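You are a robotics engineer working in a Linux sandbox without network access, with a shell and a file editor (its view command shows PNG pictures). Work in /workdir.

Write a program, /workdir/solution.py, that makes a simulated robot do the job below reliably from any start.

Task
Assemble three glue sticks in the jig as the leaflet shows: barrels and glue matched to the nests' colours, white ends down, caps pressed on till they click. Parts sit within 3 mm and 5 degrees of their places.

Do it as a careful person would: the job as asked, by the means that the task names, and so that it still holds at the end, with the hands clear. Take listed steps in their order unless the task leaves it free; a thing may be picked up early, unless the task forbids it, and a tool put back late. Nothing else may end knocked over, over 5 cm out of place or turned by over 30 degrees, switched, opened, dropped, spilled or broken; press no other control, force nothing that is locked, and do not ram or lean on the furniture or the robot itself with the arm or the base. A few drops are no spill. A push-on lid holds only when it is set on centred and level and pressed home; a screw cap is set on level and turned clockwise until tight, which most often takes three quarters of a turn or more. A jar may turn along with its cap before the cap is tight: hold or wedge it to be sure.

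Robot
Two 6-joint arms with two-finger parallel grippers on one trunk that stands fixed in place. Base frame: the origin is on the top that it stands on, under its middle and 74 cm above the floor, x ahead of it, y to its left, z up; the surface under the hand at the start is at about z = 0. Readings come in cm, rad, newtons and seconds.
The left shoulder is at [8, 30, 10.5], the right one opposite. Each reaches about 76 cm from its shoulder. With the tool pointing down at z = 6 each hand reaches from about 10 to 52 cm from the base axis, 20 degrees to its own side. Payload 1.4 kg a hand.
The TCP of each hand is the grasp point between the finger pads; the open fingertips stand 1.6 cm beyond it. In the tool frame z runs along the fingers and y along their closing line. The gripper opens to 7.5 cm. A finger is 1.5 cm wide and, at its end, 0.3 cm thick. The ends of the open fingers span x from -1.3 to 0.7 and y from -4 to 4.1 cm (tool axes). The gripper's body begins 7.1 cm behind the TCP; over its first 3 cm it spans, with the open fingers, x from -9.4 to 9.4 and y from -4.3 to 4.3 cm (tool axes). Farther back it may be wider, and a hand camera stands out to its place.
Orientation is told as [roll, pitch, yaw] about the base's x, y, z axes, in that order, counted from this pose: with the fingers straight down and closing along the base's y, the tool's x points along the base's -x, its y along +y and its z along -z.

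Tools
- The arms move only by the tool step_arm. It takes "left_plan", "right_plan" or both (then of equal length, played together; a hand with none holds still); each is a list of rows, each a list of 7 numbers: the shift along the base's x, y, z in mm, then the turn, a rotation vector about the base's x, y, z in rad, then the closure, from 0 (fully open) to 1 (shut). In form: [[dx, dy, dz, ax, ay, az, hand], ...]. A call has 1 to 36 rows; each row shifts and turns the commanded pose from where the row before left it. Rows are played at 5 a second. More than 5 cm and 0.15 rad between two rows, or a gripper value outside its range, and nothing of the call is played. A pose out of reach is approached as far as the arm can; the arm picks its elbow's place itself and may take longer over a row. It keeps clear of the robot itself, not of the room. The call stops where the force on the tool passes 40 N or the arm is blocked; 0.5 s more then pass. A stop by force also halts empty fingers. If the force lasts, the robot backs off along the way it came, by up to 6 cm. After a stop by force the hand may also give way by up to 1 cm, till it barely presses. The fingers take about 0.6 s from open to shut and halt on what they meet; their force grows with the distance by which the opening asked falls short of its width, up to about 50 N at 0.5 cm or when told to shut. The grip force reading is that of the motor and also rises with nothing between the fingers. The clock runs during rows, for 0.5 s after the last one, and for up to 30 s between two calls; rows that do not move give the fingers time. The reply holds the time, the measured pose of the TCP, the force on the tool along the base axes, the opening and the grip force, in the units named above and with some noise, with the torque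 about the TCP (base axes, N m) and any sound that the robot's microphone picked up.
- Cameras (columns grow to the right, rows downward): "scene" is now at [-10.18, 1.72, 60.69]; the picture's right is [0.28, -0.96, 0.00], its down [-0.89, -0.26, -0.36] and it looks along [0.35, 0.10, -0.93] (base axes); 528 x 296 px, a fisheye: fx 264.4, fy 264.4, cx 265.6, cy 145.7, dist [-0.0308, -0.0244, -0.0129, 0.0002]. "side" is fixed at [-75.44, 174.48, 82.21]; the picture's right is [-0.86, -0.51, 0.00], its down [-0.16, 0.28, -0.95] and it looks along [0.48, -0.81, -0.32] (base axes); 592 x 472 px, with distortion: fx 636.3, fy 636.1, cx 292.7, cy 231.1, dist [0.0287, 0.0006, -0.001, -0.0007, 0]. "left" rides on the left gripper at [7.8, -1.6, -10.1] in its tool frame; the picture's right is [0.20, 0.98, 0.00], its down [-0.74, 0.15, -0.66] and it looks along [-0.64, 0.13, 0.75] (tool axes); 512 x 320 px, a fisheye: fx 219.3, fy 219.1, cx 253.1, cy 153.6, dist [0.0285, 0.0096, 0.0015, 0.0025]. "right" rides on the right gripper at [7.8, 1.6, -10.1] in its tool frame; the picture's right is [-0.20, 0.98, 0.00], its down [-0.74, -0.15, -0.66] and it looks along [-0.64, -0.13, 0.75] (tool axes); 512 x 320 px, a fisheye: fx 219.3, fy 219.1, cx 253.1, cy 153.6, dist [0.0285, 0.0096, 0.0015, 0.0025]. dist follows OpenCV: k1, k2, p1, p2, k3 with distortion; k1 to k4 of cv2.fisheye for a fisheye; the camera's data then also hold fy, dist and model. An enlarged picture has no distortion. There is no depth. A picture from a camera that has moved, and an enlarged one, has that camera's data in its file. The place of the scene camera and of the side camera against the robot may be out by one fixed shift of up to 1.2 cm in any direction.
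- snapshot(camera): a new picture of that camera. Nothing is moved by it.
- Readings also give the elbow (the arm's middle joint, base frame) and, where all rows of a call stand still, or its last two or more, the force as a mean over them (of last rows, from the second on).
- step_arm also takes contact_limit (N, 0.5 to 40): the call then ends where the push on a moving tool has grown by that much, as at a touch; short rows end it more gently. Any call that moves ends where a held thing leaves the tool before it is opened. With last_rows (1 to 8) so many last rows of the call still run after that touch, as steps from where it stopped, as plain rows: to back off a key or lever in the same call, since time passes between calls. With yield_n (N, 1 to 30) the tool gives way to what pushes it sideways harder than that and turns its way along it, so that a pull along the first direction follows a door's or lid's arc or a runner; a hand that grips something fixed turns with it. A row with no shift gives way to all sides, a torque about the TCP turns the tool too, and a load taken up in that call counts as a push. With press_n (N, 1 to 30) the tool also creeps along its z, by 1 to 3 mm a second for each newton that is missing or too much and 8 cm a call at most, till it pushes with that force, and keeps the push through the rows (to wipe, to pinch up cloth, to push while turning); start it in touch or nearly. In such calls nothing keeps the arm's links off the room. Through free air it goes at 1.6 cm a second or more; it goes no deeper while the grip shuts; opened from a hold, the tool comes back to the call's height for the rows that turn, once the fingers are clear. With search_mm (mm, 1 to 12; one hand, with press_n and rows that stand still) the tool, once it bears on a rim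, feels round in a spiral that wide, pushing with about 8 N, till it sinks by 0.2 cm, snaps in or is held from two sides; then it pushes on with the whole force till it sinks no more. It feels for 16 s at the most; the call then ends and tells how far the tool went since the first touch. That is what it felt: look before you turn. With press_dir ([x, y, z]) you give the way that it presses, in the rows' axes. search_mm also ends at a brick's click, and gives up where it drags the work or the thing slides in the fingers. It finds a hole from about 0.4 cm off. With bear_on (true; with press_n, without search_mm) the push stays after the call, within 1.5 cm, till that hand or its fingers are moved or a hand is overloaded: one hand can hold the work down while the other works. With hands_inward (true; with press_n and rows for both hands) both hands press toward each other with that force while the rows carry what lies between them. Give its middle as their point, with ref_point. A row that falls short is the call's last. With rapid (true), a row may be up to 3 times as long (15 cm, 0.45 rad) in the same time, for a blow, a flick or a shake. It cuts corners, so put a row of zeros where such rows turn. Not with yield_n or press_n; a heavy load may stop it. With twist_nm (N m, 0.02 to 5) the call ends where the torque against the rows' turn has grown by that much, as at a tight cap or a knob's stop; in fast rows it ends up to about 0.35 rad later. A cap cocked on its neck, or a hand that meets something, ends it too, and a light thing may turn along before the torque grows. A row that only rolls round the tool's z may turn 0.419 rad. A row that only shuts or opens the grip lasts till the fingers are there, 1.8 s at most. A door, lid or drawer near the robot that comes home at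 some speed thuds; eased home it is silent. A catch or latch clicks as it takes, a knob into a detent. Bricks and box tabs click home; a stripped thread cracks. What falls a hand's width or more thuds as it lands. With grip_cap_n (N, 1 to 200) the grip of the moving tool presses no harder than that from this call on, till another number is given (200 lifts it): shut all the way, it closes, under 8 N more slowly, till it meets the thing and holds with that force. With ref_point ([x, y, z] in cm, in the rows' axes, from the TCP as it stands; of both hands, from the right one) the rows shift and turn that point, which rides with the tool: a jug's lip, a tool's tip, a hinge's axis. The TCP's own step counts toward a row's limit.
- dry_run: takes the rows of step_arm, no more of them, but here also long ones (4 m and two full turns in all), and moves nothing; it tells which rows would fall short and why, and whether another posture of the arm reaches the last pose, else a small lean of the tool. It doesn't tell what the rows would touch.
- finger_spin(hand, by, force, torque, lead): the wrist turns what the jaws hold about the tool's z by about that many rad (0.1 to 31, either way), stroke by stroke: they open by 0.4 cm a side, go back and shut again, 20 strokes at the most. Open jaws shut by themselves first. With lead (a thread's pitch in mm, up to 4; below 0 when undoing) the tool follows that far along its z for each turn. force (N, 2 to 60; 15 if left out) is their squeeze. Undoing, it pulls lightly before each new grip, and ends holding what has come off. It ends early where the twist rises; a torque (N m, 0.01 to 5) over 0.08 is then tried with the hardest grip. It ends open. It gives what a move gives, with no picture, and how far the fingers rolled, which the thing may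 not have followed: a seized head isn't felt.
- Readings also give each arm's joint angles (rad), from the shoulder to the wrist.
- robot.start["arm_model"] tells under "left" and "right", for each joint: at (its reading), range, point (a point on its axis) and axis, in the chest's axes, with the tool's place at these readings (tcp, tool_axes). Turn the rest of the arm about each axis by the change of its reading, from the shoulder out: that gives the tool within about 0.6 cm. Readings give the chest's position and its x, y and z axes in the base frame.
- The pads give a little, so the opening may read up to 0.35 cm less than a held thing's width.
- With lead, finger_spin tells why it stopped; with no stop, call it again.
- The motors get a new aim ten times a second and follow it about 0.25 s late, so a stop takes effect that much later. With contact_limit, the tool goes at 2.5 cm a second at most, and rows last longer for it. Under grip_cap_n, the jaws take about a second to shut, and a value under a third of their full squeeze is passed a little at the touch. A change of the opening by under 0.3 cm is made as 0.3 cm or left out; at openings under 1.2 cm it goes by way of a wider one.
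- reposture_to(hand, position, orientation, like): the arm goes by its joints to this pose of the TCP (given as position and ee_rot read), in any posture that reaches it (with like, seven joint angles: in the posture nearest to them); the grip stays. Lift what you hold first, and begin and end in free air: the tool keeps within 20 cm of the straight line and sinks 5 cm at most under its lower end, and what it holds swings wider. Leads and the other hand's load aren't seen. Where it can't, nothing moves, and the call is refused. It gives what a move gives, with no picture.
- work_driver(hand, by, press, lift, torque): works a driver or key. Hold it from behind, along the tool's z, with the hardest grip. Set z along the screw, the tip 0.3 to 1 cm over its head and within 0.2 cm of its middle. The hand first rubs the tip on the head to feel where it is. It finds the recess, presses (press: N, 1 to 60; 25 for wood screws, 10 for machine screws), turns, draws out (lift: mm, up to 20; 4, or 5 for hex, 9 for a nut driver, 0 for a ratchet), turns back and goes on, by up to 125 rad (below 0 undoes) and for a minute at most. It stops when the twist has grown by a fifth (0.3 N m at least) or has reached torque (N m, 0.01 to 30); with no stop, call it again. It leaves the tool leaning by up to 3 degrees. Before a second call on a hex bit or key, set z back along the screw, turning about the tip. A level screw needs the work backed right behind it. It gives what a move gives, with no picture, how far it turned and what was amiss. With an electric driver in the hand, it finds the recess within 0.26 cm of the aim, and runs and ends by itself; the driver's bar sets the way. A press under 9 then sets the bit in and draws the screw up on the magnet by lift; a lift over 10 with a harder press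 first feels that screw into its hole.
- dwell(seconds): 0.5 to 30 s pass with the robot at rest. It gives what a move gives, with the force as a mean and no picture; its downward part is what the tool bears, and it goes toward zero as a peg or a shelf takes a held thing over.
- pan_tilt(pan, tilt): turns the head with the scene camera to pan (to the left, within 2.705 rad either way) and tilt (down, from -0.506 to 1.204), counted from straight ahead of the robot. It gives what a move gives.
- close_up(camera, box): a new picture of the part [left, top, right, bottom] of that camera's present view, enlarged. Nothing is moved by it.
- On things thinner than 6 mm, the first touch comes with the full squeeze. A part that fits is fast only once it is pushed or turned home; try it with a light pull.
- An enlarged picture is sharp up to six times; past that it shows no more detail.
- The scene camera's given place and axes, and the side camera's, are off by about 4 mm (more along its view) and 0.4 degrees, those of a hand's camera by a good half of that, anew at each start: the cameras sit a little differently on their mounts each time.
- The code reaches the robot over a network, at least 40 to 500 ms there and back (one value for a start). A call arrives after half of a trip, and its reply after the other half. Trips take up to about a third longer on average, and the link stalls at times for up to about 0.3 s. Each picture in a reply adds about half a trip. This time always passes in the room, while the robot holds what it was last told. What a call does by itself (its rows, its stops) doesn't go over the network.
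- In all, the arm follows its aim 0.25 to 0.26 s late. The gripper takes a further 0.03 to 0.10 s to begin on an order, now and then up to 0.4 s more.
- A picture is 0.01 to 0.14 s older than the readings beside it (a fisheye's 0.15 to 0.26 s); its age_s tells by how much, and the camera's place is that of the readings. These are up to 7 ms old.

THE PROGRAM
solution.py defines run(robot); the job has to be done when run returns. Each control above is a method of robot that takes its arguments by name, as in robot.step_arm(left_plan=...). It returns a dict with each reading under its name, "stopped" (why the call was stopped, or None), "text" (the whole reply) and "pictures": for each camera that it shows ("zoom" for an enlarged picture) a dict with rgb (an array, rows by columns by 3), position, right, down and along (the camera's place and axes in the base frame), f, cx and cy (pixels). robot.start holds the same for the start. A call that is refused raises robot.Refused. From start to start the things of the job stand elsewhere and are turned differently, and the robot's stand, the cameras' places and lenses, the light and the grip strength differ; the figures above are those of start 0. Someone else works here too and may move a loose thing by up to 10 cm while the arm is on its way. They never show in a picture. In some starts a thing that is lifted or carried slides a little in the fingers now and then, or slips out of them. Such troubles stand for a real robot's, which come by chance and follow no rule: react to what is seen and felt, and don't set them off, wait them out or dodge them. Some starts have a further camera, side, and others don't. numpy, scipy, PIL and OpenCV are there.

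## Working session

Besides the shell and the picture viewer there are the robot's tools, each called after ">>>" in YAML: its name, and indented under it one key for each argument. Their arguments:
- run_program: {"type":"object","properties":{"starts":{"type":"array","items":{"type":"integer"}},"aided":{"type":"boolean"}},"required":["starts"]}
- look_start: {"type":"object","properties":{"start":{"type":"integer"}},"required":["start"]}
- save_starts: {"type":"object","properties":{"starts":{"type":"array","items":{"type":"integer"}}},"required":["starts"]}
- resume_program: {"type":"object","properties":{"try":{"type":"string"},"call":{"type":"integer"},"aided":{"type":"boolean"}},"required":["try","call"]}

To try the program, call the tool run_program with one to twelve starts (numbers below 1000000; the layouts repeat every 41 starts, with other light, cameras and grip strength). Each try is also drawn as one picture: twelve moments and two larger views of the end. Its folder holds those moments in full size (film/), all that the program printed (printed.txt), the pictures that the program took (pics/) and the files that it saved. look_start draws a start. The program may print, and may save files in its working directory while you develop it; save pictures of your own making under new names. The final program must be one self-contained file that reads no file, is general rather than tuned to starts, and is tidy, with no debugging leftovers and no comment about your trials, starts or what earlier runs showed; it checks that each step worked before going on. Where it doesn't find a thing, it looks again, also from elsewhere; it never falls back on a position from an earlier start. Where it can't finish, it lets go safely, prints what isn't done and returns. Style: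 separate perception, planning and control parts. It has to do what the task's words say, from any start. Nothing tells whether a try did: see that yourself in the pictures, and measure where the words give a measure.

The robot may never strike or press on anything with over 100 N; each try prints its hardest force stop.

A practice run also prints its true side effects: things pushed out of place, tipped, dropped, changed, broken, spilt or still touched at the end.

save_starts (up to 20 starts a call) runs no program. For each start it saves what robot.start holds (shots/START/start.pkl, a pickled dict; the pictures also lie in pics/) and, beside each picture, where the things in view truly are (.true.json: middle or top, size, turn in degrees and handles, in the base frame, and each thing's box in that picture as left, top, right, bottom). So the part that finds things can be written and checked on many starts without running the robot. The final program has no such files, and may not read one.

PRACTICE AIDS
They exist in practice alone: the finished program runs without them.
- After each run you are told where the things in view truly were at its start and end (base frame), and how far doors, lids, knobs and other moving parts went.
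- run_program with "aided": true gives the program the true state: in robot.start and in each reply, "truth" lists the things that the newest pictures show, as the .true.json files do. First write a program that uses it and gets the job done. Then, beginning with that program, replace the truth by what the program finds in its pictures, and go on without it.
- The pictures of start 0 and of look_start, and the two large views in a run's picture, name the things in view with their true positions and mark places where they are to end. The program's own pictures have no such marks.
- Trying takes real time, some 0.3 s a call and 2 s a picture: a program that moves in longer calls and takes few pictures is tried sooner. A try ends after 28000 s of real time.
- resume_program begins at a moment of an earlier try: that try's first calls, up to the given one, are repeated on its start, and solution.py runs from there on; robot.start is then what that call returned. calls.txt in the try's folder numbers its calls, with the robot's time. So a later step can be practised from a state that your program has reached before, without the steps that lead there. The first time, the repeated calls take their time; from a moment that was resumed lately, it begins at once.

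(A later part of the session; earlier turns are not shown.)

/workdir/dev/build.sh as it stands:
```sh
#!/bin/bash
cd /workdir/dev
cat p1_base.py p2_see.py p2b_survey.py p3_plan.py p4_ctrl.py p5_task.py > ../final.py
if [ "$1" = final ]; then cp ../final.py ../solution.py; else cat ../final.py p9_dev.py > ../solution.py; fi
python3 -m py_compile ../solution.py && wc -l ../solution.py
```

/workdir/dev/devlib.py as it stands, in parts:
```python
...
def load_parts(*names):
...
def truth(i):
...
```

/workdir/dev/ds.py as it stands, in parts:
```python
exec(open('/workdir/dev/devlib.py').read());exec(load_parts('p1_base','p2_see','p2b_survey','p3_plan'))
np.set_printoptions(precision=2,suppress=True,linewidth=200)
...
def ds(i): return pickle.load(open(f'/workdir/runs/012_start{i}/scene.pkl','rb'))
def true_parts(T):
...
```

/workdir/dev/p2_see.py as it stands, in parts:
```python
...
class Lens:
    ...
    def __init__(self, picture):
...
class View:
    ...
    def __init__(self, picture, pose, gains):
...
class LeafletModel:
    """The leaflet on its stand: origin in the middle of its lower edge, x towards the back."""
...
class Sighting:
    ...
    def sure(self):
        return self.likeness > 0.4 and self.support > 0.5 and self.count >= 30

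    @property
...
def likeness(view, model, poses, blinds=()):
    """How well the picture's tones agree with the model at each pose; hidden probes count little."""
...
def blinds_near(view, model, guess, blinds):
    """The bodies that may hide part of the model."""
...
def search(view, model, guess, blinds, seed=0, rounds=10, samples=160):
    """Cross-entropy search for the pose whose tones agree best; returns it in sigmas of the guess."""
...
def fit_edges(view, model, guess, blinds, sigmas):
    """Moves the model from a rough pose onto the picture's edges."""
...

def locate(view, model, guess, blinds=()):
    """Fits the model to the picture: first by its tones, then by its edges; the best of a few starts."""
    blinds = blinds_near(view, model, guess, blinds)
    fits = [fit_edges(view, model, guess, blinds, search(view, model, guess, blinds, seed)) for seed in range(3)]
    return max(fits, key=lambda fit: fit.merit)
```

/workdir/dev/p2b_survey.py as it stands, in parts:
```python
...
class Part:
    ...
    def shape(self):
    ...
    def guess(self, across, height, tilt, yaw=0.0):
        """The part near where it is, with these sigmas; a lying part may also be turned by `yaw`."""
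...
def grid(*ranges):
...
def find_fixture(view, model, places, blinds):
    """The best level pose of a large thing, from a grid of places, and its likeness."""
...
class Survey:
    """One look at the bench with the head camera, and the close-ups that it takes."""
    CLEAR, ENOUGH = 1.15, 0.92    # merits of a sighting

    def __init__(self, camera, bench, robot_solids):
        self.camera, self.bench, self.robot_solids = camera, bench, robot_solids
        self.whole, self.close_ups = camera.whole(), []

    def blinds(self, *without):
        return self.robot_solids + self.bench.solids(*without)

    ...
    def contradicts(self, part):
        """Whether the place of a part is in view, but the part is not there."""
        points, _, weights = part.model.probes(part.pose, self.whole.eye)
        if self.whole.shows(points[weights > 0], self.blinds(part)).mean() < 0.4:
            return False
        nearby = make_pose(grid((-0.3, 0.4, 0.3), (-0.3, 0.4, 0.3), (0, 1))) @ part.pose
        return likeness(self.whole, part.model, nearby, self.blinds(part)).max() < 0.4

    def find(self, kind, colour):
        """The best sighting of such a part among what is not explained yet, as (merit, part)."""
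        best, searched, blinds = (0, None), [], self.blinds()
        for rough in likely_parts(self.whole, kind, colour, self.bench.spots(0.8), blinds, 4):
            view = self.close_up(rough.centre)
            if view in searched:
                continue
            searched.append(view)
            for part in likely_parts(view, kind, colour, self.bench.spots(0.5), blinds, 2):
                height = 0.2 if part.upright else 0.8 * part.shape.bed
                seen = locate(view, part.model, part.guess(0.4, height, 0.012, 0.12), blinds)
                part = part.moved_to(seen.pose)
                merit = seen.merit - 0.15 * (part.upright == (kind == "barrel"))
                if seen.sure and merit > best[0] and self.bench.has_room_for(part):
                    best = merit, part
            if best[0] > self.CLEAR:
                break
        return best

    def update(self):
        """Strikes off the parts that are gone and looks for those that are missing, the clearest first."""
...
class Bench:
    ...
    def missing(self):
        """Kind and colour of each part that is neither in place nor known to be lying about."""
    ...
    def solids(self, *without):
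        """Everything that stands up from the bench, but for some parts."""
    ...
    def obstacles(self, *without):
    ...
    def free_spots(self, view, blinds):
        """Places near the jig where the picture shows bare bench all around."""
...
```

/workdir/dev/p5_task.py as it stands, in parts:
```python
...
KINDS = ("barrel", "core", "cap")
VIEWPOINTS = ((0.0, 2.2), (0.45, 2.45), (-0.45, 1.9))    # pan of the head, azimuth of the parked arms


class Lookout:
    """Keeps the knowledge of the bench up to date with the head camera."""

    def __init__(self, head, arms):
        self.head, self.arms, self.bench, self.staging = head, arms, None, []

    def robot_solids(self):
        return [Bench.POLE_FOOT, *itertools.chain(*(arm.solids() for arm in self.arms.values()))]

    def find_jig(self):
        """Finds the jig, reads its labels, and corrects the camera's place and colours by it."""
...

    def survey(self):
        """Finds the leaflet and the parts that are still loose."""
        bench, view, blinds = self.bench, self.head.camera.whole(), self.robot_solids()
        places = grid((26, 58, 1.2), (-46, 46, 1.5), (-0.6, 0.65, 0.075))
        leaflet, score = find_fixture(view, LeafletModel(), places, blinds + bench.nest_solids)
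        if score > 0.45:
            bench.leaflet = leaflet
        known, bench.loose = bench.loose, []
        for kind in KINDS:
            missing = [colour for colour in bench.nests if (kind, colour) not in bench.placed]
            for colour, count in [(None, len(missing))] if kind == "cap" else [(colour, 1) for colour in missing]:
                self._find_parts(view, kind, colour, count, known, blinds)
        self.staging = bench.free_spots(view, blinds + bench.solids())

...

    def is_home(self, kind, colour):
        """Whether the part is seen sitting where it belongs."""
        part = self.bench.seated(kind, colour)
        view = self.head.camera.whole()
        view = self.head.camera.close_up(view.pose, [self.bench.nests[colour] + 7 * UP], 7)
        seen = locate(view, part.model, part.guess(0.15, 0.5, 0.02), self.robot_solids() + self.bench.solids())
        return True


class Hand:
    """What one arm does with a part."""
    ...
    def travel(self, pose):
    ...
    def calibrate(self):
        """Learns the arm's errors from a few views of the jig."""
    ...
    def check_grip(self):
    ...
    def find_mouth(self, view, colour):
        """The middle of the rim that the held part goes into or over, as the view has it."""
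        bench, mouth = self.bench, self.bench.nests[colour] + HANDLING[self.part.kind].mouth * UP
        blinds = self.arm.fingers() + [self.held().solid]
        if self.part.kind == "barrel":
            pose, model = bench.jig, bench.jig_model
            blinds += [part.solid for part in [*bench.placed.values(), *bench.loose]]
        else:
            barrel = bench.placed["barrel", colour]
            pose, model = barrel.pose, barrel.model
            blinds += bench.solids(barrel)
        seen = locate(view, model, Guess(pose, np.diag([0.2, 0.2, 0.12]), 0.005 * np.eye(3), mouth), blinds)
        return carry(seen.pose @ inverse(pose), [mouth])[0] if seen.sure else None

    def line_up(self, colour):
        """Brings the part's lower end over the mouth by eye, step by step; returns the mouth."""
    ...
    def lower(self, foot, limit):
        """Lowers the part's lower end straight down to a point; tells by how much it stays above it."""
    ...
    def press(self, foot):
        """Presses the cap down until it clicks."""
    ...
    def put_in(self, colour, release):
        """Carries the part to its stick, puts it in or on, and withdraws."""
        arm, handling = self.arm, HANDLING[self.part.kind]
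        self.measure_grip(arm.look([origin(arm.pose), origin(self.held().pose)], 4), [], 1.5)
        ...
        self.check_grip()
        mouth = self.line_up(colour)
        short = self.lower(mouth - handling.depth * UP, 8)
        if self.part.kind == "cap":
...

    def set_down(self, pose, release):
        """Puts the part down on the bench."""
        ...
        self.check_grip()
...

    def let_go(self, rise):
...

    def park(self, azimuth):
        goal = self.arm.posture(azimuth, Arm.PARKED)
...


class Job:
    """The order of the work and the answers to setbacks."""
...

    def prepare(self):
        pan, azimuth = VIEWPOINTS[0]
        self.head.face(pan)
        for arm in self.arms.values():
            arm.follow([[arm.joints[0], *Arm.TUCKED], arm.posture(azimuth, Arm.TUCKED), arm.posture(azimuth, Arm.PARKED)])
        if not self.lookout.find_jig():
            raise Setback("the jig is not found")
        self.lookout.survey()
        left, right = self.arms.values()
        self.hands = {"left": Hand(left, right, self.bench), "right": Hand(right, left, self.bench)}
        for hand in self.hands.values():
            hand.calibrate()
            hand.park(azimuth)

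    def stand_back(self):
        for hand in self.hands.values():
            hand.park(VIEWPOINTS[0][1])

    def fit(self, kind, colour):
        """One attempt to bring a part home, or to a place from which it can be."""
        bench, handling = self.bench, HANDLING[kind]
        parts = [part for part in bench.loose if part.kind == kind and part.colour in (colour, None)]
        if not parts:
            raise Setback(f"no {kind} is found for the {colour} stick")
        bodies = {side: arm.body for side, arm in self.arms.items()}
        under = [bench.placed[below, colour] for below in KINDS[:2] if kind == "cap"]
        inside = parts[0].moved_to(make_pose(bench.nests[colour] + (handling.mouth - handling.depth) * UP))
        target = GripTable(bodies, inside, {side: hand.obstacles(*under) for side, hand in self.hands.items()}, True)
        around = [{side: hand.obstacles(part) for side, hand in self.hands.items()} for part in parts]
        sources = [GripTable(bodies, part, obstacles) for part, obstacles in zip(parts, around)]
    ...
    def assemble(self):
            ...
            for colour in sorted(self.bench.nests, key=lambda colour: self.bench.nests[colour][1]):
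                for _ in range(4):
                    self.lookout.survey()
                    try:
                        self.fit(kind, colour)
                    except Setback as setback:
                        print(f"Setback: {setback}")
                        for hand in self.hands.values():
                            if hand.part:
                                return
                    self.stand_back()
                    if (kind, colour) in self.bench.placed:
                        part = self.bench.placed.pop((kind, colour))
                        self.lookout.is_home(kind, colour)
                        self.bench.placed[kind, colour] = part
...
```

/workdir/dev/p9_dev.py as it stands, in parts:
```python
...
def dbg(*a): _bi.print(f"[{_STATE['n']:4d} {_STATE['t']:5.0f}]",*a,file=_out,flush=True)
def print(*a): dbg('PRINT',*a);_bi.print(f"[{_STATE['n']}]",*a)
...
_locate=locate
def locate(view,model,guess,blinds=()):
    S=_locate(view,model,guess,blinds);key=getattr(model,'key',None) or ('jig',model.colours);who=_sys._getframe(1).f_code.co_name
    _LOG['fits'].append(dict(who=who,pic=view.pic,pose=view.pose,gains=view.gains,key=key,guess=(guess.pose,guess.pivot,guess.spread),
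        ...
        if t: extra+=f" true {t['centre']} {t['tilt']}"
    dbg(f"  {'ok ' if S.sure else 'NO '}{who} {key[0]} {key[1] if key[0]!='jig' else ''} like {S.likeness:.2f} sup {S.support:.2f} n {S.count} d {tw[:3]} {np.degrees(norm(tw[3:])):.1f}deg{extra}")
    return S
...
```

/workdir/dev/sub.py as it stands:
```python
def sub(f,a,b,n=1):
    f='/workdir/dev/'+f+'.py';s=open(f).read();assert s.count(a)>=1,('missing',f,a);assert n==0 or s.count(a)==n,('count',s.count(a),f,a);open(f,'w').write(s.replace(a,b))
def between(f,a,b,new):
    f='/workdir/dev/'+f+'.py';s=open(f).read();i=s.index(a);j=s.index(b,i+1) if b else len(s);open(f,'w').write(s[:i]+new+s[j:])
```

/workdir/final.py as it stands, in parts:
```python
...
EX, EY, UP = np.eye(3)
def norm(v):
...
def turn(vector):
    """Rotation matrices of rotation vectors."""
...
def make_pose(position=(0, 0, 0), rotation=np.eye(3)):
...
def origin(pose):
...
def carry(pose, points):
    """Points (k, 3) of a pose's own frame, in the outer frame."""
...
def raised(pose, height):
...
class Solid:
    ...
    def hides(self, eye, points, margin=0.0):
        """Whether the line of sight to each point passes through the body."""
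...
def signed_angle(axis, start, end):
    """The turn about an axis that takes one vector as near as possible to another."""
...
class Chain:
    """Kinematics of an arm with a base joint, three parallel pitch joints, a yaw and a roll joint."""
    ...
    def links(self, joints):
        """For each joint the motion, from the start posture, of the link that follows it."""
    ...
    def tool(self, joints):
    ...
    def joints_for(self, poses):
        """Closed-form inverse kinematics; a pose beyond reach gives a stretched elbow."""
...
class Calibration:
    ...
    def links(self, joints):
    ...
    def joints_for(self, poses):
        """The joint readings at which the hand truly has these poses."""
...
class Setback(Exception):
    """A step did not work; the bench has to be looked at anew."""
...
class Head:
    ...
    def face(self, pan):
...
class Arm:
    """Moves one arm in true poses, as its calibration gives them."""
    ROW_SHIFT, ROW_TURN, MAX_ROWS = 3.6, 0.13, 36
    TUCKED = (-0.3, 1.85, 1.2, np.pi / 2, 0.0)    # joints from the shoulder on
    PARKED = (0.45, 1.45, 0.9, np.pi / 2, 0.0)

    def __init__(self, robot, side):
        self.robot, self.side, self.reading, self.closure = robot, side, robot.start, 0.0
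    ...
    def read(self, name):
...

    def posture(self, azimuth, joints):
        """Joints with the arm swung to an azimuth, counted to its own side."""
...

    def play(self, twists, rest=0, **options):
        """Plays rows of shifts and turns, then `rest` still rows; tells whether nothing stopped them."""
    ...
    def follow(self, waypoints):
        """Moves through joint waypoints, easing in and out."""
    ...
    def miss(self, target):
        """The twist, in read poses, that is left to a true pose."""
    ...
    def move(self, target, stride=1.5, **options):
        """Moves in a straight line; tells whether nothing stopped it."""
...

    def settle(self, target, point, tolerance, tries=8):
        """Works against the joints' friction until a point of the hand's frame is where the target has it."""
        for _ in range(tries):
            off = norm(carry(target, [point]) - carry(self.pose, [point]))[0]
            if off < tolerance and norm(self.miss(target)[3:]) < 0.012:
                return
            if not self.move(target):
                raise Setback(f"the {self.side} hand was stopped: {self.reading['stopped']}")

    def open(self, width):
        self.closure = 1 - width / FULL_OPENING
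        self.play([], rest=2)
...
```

```bash
cd /workdir; cat > /tmp/a.py <<'E'
exec(open('/workdir/dev/ds.py').read())
exec(load_parts('p4_ctrl'))
L=pickle.load(open('runs/011_start17/log.pkl','rb'))
ch=Chain(L['start'],'left');q=np.array(L['start']['left_joint angles'])[ch.used];cmd=ch.tool(q)
np.set_printoptions(precision=0,suppress=True,linewidth=200,formatter={'float':lambda x:f'{x:5.0f}'})
for n,name,kw,r,pics in L['calls']:
    if name!='step_arm' or 'left_plan' not in kw: continue
    for row in kw['left_plan']:
        row=np.array(row);cmd=make_pose(origin(cmd)+row[:3]/10,turn(row[3:6])@cmd[:3,:3])
    q1=np.array(r['left_joint angles'])[ch.used];qc=ch.joints_for(cmd)
    if n>55: print(n,len(kw['left_plan']),'moved',1e3*(q1-q),'cmd-q',1e3*(qc-q1),'F',np.array(r['left_force']),(r['stopped'] or '')[:20])
    q=q1
    if r['stopped']: cmd=ch.tool(q)
E
python3 /tmp/a.py
```

```text
56 1 moved [   -5    31   -16    33    -2   -18] cmd-q [    7     3    -8     6     4     2] F [   -3     0    -2] 
57 1 moved [    5    -3    -4    -1     7     7] cmd-q [    1     1    -8     2    -1    -2] F [    3     1     1] 
59 5 moved [  -10   344  -148   129    -3    -7] cmd-q [   -1     5    -8     8    -7     1] F [    1     0    -0] 
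60 1 moved [   -5    24    23   -32    -7     0] cmd-q [    3     6    -6     0    -4     3] F [   -2     0     0] 
61 1 moved [    3     2     0    -5     0     2] cmd-q [    4     4    -3    -2    -2     1] F [   -3     1     1] 
62 5 moved [    0    -2     5    -3     0     0] cmd-q [    4     6    -8     1    -2     1] F [   -2    -1    -0] 
63 5 moved [    2  -361   115   -91     5     5] cmd-q [    4    -4    -2    -2     1     2] F [    4     1     1] 
65 19 moved [ 1031  -218   398 -1442    14   -12] cmd-q [    0    12    -2   -12    -3    -4] F [    3    -3     1] 
67 2 moved [    2    47    37   -80     2    -2] cmd-q [   -2     9    -3    -6    -5    -2] F [   -0    -0     1] 
68 1 moved [    2     0     3     5     0     0] cmd-q [   -7     5    -6    -5    -8    -1] F [   -1     1    -2] 
69 1 moved [   -9     0    -3     4    -7     0] cmd-q [   -3     2    -6    -8    -6    -1] F [   -0    -0    -1] 
70 1 moved [    3     0     0    -9     2     0] cmd-q [   -2    -1    -7    -1    -3     1] F [   -0    -0    -1] 
71 1 moved [    0     0     0     0    -2     0] cmd-q [   -0    -5    -7     7     3     2] F [    1    -1    -1] 
72 1 moved [    4    -2     0    12    10     2] cmd-q [   -2    -6    -7     3    -3     2] F [    0    -1    -0] 
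73 1 moved [   -5    -4     0     0   -12     0] cmd-q [    1    -2    -8    -1     1     1] F [    1    -1    -1] 
74 1 moved [    5     0     0    -9    11     3] cmd-q [   -2    -1    -7     1    -4    -3] F [    2    -1     0] 
76 1 moved [    2    20    17   -31    -2    -1] cmd-q [   -2     4     1   -10    -0    -3] F [    1    -2    -0] 
77 1 moved [    0     7    14   -21     2     0] cmd-q [   -2     3    -3    -1    -1    -3] F [   -0     0     1] 
78 1 moved [   -2     0    -2     2    -2     0] cmd-q [   -2     1    -5     8    -0    -3] F [   -0     1    -0] 
79 1 moved [    2     0    -5    17     2     0] cmd-q [   -1     0    -6     3     1    -3] F [    0    -0     0] 
80 1 moved [    0     0    -3     2     0     0] cmd-q [   -2    -0    -1    -9     0    -2] F [    0    -0     0] 
81 1 moved [   -4     0     5   -18    -2     1] cmd-q [    2    -0    -1    -3     4    -2] F [    2    -3     1] 
82 1 moved [    4     0     2     0     2    -1] cmd-q [    1    -1    -1     2     3    -2] F [   -1    -0     1] 
83 1 moved [    1     0    -2    13    10     0] cmd-q [   -0    -2     1    -5    -4    -1] F [   -0     0    -0] 
85 1 moved [    2     0     0     0    -3     3] cmd-q [   -2    -1    -2    -7    -5     3] F [    1     2    -1] 
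86 1 moved [   -2     0     0    -6     1     4] cmd-q [   -2    -1    -5    -2    -7     2] F [    0     1    -1] 
87 1 moved [    2    -2     0     0     0     0] cmd-q [   -3     2    -8     2    -6     4] F [    0    -1    -0] 
89 1 moved [   -3     2    -2     9    -3     5] cmd-q [   -0     0   -10    -2    -4    -1] F [   -0     0     0] 
90 1 moved [    3    -2    -5     4     2    -2] cmd-q [   -2     1    -9    -3    -2    -5] F [    0     0    -0] 
91 1 moved [   -2     0     0     0     0     0] cmd-q [   -1    -1    -7    -6    -2    -9] F [    0    -1    -1] 
92 1 moved [    2     2     2    -6     3    -5] cmd-q [   -3    -4    -7    -3    -3    -8] F [    0     0     2] 
93 1 moved [    0    -2    -2     0     0     0] cmd-q [   -5    -4    -4    -0    -6    -6] F [    0    -0    -0] 
94 1 moved [   -2    -2     0     6    -2     2] cmd-q [   -4    -3    -4    -4    -8    -6] F [    0    -1    -1] 
95 1 moved [   -1     0     2     0    -5    -6] cmd-q [   -3    -1    -5    -8    -4    -1] F [   -0     0    -0] 
96 1 moved [   -2     4     8   -27    -2     6] cmd-q [   -2     6    -1    -5    -4    -4] F [   -0     0     1] 
97 1 moved [    2     7     4     7     0     0] cmd-q [   -2     7    -4    -7    -1    -6] F [   -1     2    -1] 
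98 1 moved [    0    14    10   -34     2    -2] cmd-q [   -1     7    -3    -4    -2    -6] F [   -0     1     1] 
99 1 moved [    3     7     6    -7     4     0] cmd-q [   -3     8    -2    -7    -4    -6] F [   -1     0    -0] 
100 1 moved [   -2     5     3   -16    -4     0] cmd-q [   -5    14     6   -11    -4    -8] F [   -0     0    -1] stopped in row 1 (le
101 2 moved [   -1   -42   -47   112    -2    -2] cmd-q [    1    -4    -1   -18     2     2] F [    1    -1    -3] 
```

```bash
cd /workdir; python3 - <<'E'
exec(open('dev/sub.py').read())
between('p2_see','def locate(',None,'''def locate(view, model, guess, blinds=(), searches=3):
    """Fits the model's edges, from the guess itself and from poses that a search by tones gives."""
    blinds = blinds_near(view, model, guess, blinds)
    best = fit_edges(view, model, guess, blinds, np.zeros(len(guess.spread)))
    for seed in range(searches):
        if best.support < 0.88 or not best.sure:
            fit = fit_edges(view, model, guess, blinds, search(view, model, guess, blinds, seed))
            best = max(best, fit, key=lambda fit: fit.merit)
    return best

''')
sub('p2_see','''        return self.likeness > 0.4 and self.support > 0.5 and self.count >= 30
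''','''        return self.support > 0.5 and self.count >= 30 and (self.likeness > 0.4 or self.support > 0.75)
''')
sub('p2b_survey','part.guess(0.4, height, 0.012, 0.12), blinds)','part.guess(0.4, height, 0.012, 0.12), blinds, 1)')
sub('p2b_survey','if seen.sure and merit > best[0]','if seen.sure and seen.likeness > 0.4 and merit > best[0]')
sub('p2b_survey','CLEAR, ENOUGH = 1.15, 0.92','CLEAR, ENOUGH = 1.12, 0.95')
sub('p2b_survey','.max() < 0.4','.max() < 0.3')
between('p4_ctrl','    TUCKED =','    def __init__(self, robot, side)','''    TUCKED = (-0.3, 1.85, 1.2)    # shoulder, elbow and wrist
    REARED = (-0.8, 1.6, 0.8)
    AHEAD = (0.0, 1.3, 1.2)

''')
between('p4_ctrl','    def posture(','    def play(','''    def posture(self, pitches):
        """Joints with the arm in the plane straight ahead of its base."""
        swung = signed_angle(self.chain.axes[0], self.chain.wrist - self.chain.points[0], EX)
        return np.array([self.chain.home[0] + swung, *pitches, np.pi / 2, 0.0])

''')
between('p4_ctrl','    def settle(','    def open(','''    def settle(self, target, point, tolerance, tries=8):
        """Works against the joints' friction until a point of the hand's frame is where the target has it."""
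        for _ in range(tries):
            off = (carry(target, [point]) - carry(self.pose, [point]))[0]
            askew = norm(self.miss(target)[3:]) > 0.02
            if norm(off * [1, 1, 0.3]) < tolerance and not askew:
                return
            if not self.move(target if askew else make_pose(off) @ self.pose):
                raise Setback(f"the {self.side} hand was stopped: {self.reading['stopped']}")

''')
between('p5_task','VIEWPOINTS =','class Lookout','''VIEWPOINTS = ((0.0, Arm.REARED), (-0.8, Arm.AHEAD), (0.8, Arm.AHEAD))    # pan of the head, posture of the arms


''')
between('p5_task','    def survey(self):','    def is_home','''    def survey(self):
        """Finds the leaflet, the parts that are still loose, and free places for setting a part down."""
        bench, survey = self.bench, Survey(self.head.camera, self.bench, self.robot_solids())
        blinds = survey.robot_solids + bench.nest_solids
        if bench.leaflet is None or likeness(survey.whole, LeafletModel(), bench.leaflet, blinds) < 0.6:
            places = grid((26, 58, 1.2), (-46, 46, 1.5), (-0.6, 0.65, 0.075))
            leaflet, score = find_fixture(survey.whole, LeafletModel(), places, blinds)
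            bench.leaflet = leaflet if score > 0.5 else bench.leaflet
        survey.update()
        if self.head.pan == 0:
            self.staging = bench.free_spots(survey.whole, survey.blinds())

''')
sub('p5_task','''0.005 * np.eye(3), mouth), blinds)''','''0.005 * np.eye(3), mouth), blinds,
                      0 if self.part.kind == "barrel" else 2)''')
between('p5_task','        mouth = self.line_up(colour)\n        short','    def set_down','''        for _ in range(4):
            foot = self.line_up(colour) - handling.depth * UP
            if self.lower(foot, 8) < handling.depth - 0.8 or self.part.kind == "cap":
                break
            arm.move(raised(arm.pose, 2))
            self.check_grip()
        else:
            raise Setback(f"the {self.part} does not go in")
        if self.part.kind == "cap":
            self.press(foot)
        self.let_go(handling.rise)

''')
between('p5_task','    def park(','class Job','''    def park(self, pitches):
        goal = self.arm.posture(pitches)
        if np.abs(goal - self.arm.joints).max() > 0.1:
            self.arm.travel(goal, self.obstacles())


''')
between('p5_task','    def prepare(','    def fit(','''    def prepare(self):
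        pan, pitches = VIEWPOINTS[0]
        self.head.face(pan)
        for arm in self.arms.values():
            arm.follow([arm.posture(Arm.TUCKED), arm.posture(pitches)])
        if not self.lookout.find_jig():
            raise Setback("the jig is not found")
        left, right = self.arms.values()
        self.hands = {"left": Hand(left, right, self.bench), "right": Hand(right, left, self.bench)}
        self.look_around()
        for hand in self.hands.values():
            hand.calibrate()
            hand.park(pitches)

    def stand_back(self, viewpoint=VIEWPOINTS[0]):
        self.head.face(viewpoint[0])
        for hand in self.hands.values():
            hand.park(viewpoint[1])

    def look_around(self):
        """Surveys the bench, from more than one viewpoint if a part is missing."""
        for viewpoint in VIEWPOINTS:
            self.stand_back(viewpoint)
            self.lookout.survey()
            if not self.bench.missing():
                break
        self.stand_back()

''')
sub('p5_task','''                    self.lookout.survey()
                    try''','''                    self.look_around()
                    try''')
sub('p9_dev','''def locate(view,model,guess,blinds=()):
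    S=_locate(view,model,guess,blinds);''','''def locate(view,model,guess,blinds=(),searches=3):
    S=_locate(view,model,guess,blinds,searches);''')
sub('p9_dev','''    dbg(f"  {'ok ' if''','''    if who!='find' or S.merit>0.95: dbg(f"  {'ok ' if''')
E
dev/build.sh; cat > /tmp/a.py <<'E'
exec(open('/workdir/dev/ds.py').read())
exec(load_parts('p4_ctrl'))
class R: pass
D=ds(1);r=R();r.start=dict(D['start'],pictures=D['cams']);a=Arm(r,'right')
for J in (Arm.TUCKED,Arm.REARED,Arm.AHEAD):
    q=a.posture(J);print(q,origin(a.chain.tool(q)),carry(a.chain.links(q)[-1],[a.chain.wrist]),a.chain.joints_for(a.chain.tool(q)))
E
python3 /tmp/a.py
```

```text
1672 ../solution.py
[-0.   -0.3   1.85  1.2   1.57  0.  ] [ 29.66 -30.    18.34] [[ 27.39 -30.    35.39]] [-0.   -0.3   1.85  1.2   1.57  0.  ]
[-0.   -0.8   1.6   0.8   1.57  0.  ] [ 26.34 -30.    45.16] [[  9.84 -30.    50.05]] [ 0.   -0.8   1.6   0.8   1.57  0.  ]
[-0.    0.    1.3   1.2   1.57  0.  ] [ 40.85 -30.    27.35] [[ 34.43 -30.    43.31]] [-0.    0.    1.3   1.2   1.57 -0.  ]
```

```bash
cd /workdir; cat > /tmp/a.py <<'E'
exec(open('/workdir/dev/ds.py').read())
exec(load_parts('p4_ctrl'))
class R: pass
D=ds(1);r=R();r.start=dict(D['start'],pictures=D['cams']);A={s:Arm(r,s) for s in('left','right')}
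P=[p for i in range(41) for p in true_parts(truth(i))]
pts=np.array([carry(p.pose,[(0,0,0.1*p.shape.length),(0,0,.5*p.shape.length),(0,0,0.9*p.shape.length)]) for p in P])
eye=np.array([-7.95,0,62.5]);G=np.c_[grid((0,50,2),(-66,66,2)),np.zeros(25*66)]
for J in [(s,e,w) for s in(-0.6,-0.7,-0.8,-0.9,-1.0) for e in (1.6,1.8,2.0,2.2) for w in (0.0,0.4,0.8)]:
    S=[]
    for a in A.values(): S+=a.body.solids(a.posture(J),7.5)+[a.body.pedestal]
    hid=np.zeros(pts.shape[:2],bool);hg=np.zeros(len(G),bool)
    for s in S: hid|=s.hides(eye,pts,0.3);hg|=s.hides(eye,G,0.3)
    q=a.posture(J);w=carry(a.chain.links(q)[-1],[a.chain.wrist])[0]
    if w[0]>14.5 and hid.any(1).sum()<12: print(J,hid.any(1).sum(),(hid.sum(1)>1).sum(),hg.sum(),origin(a.chain.tool(q)),w)
E
python3 /tmp/a.py
```

```text
(-0.6, 1.6, 0.0) 11 2 324 [ 33.06 -30.    59.85] [ 16.68 -30.    54.57]
(-0.6, 1.6, 0.4) 11 2 324 [ 34.89 -30.    50.32] [ 17.75 -30.    51.83]
(-0.6, 1.6, 0.8) 11 2 324 [ 32.86 -30.    40.82] [ 17.66 -30.    48.9 ]
```

```bash
cd /workdir; python3 - <<'E'
exec(open('dev/sub.py').read())
sub('p4_ctrl','REARED = (-0.8, 1.6, 0.8)','REARED = (-0.62, 1.55, 0.4)')
E
dev/build.sh
```

```text
1672 ../solution.py
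```

>>> run_program:
  starts: [17,0]
  aided: true

```text
start 17: the program ran to its end; ended at 625 s after 561 calls; force stops 0; side effects: none; picture: runs/013_start17/film.png
truly, at the start (base frame, cm): yellow stick barrel middle [28.9, 22.5, 2.6], turned -90.0 degrees; yellow glue core middle [15.3, -15.8, 4.8], turned -94.0 degrees; purple stick barrel middle [28.9, 35.5, 2.6], turned -90.0 degrees; purple glue core middle [14.8, -21.8, 4.8], turned -94.0 degrees; blue stick barrel middle [28.9, 29.0, 2.6], turned -90.0 degrees; blue glue core middle [15.7, -9.8, 4.8], turned -94.0 degrees; jumbo stick cap middle [30.4, -25.7, 1.9], turned -80.0 degrees; jumbo stick cap middle [31.5, -31.6, 1.9], turned -80.0 degrees; jumbo stick cap middle [32.6, -37.5, 1.9], turned -80.0 degrees; stick cap tray middle [31.5, -31.6, 0.6], turned -80.0 degrees; glue core tray middle [15.3, -15.8, 0.6], turned -94.0 degrees; leaflet middle [58.2, 0.0, 13.3], turned -89.0 degrees
truly, at the end (base frame, cm): yellow stick barrel middle [28.0, 7.4, 6.4], turned -116.0 degrees; yellow glue core middle [28.0, 7.4, 7.8], turned -92.0 degrees; purple stick barrel middle [27.9, 0.0, 6.4], turned -148.0 degrees; purple glue core middle [28.0, 0.0, 7.8], turned -43.0 degrees; blue stick barrel middle [28.0, -7.5, 6.4], turned -153.0 degrees; blue glue core middle [28.0, -7.4, 7.8], turned -72.0 degrees; jumbo stick cap middle [28.0, 7.4, 11.5], turned -32.0 degrees; jumbo stick cap middle [27.9, 0.0, 11.5], turned 3.0 degrees; jumbo stick cap middle [28.0, -7.5, 11.5], turned -5.0 degrees

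start 0: the program ran to its end; ended at 723 s after 557 calls; force stops 0; side effects: none; picture: runs/013_start0/film.png
truly, at the start (base frame, cm): yellow stick barrel middle [28.9, 22.5, 2.6], turned -90.0 degrees; yellow glue core middle [19.0, -25.0, 4.8], turned -98.0 degrees; purple stick barrel middle [28.9, 35.5, 2.6], turned -90.0 degrees; purple glue core middle [18.1, -31.0, 4.8], turned -98.0 degrees; blue stick barrel middle [28.9, 29.0, 2.6], turned -90.0 degrees; blue glue core middle [19.8, -19.1, 4.8], turned -98.0 degrees; jumbo stick cap middle [37.9, -28.7, 1.9], turned -121.0 degrees; jumbo stick cap middle [34.9, -33.9, 1.9], turned -121.0 degrees; jumbo stick cap middle [31.8, -39.0, 1.9], turned -121.0 degrees; stick cap tray middle [34.9, -33.9, 0.6], turned -121.0 degrees; glue core tray middle [19.0, -25.0, 0.6], turned -98.0 degrees; leaflet middle [55.0, 1.7, 13.3], turned -86.0 degrees
truly, at the end (base frame, cm): yellow stick barrel middle [28.0, 7.5, 6.4], turned -113.0 degrees; yellow glue core middle [28.0, 7.5, 7.8], turned -59.0 degrees; purple stick barrel middle [28.0, -0.1, 6.4], turned -143.0 degrees; purple glue core middle [28.1, -0.1, 7.8], turned -36.0 degrees; blue stick barrel middle [28.0, -7.6, 6.4], turned -149.0 degrees; blue glue core middle [28.0, -7.5, 7.8], turned -79.0 degrees; jumbo stick cap middle [28.0, -7.6, 11.5], turned -91.0 degrees; jumbo stick cap middle [28.0, -0.1, 11.5], turned -86.0 degrees; jumbo stick cap middle [28.0, 7.5, 11.6], turned -35.0 degrees
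```

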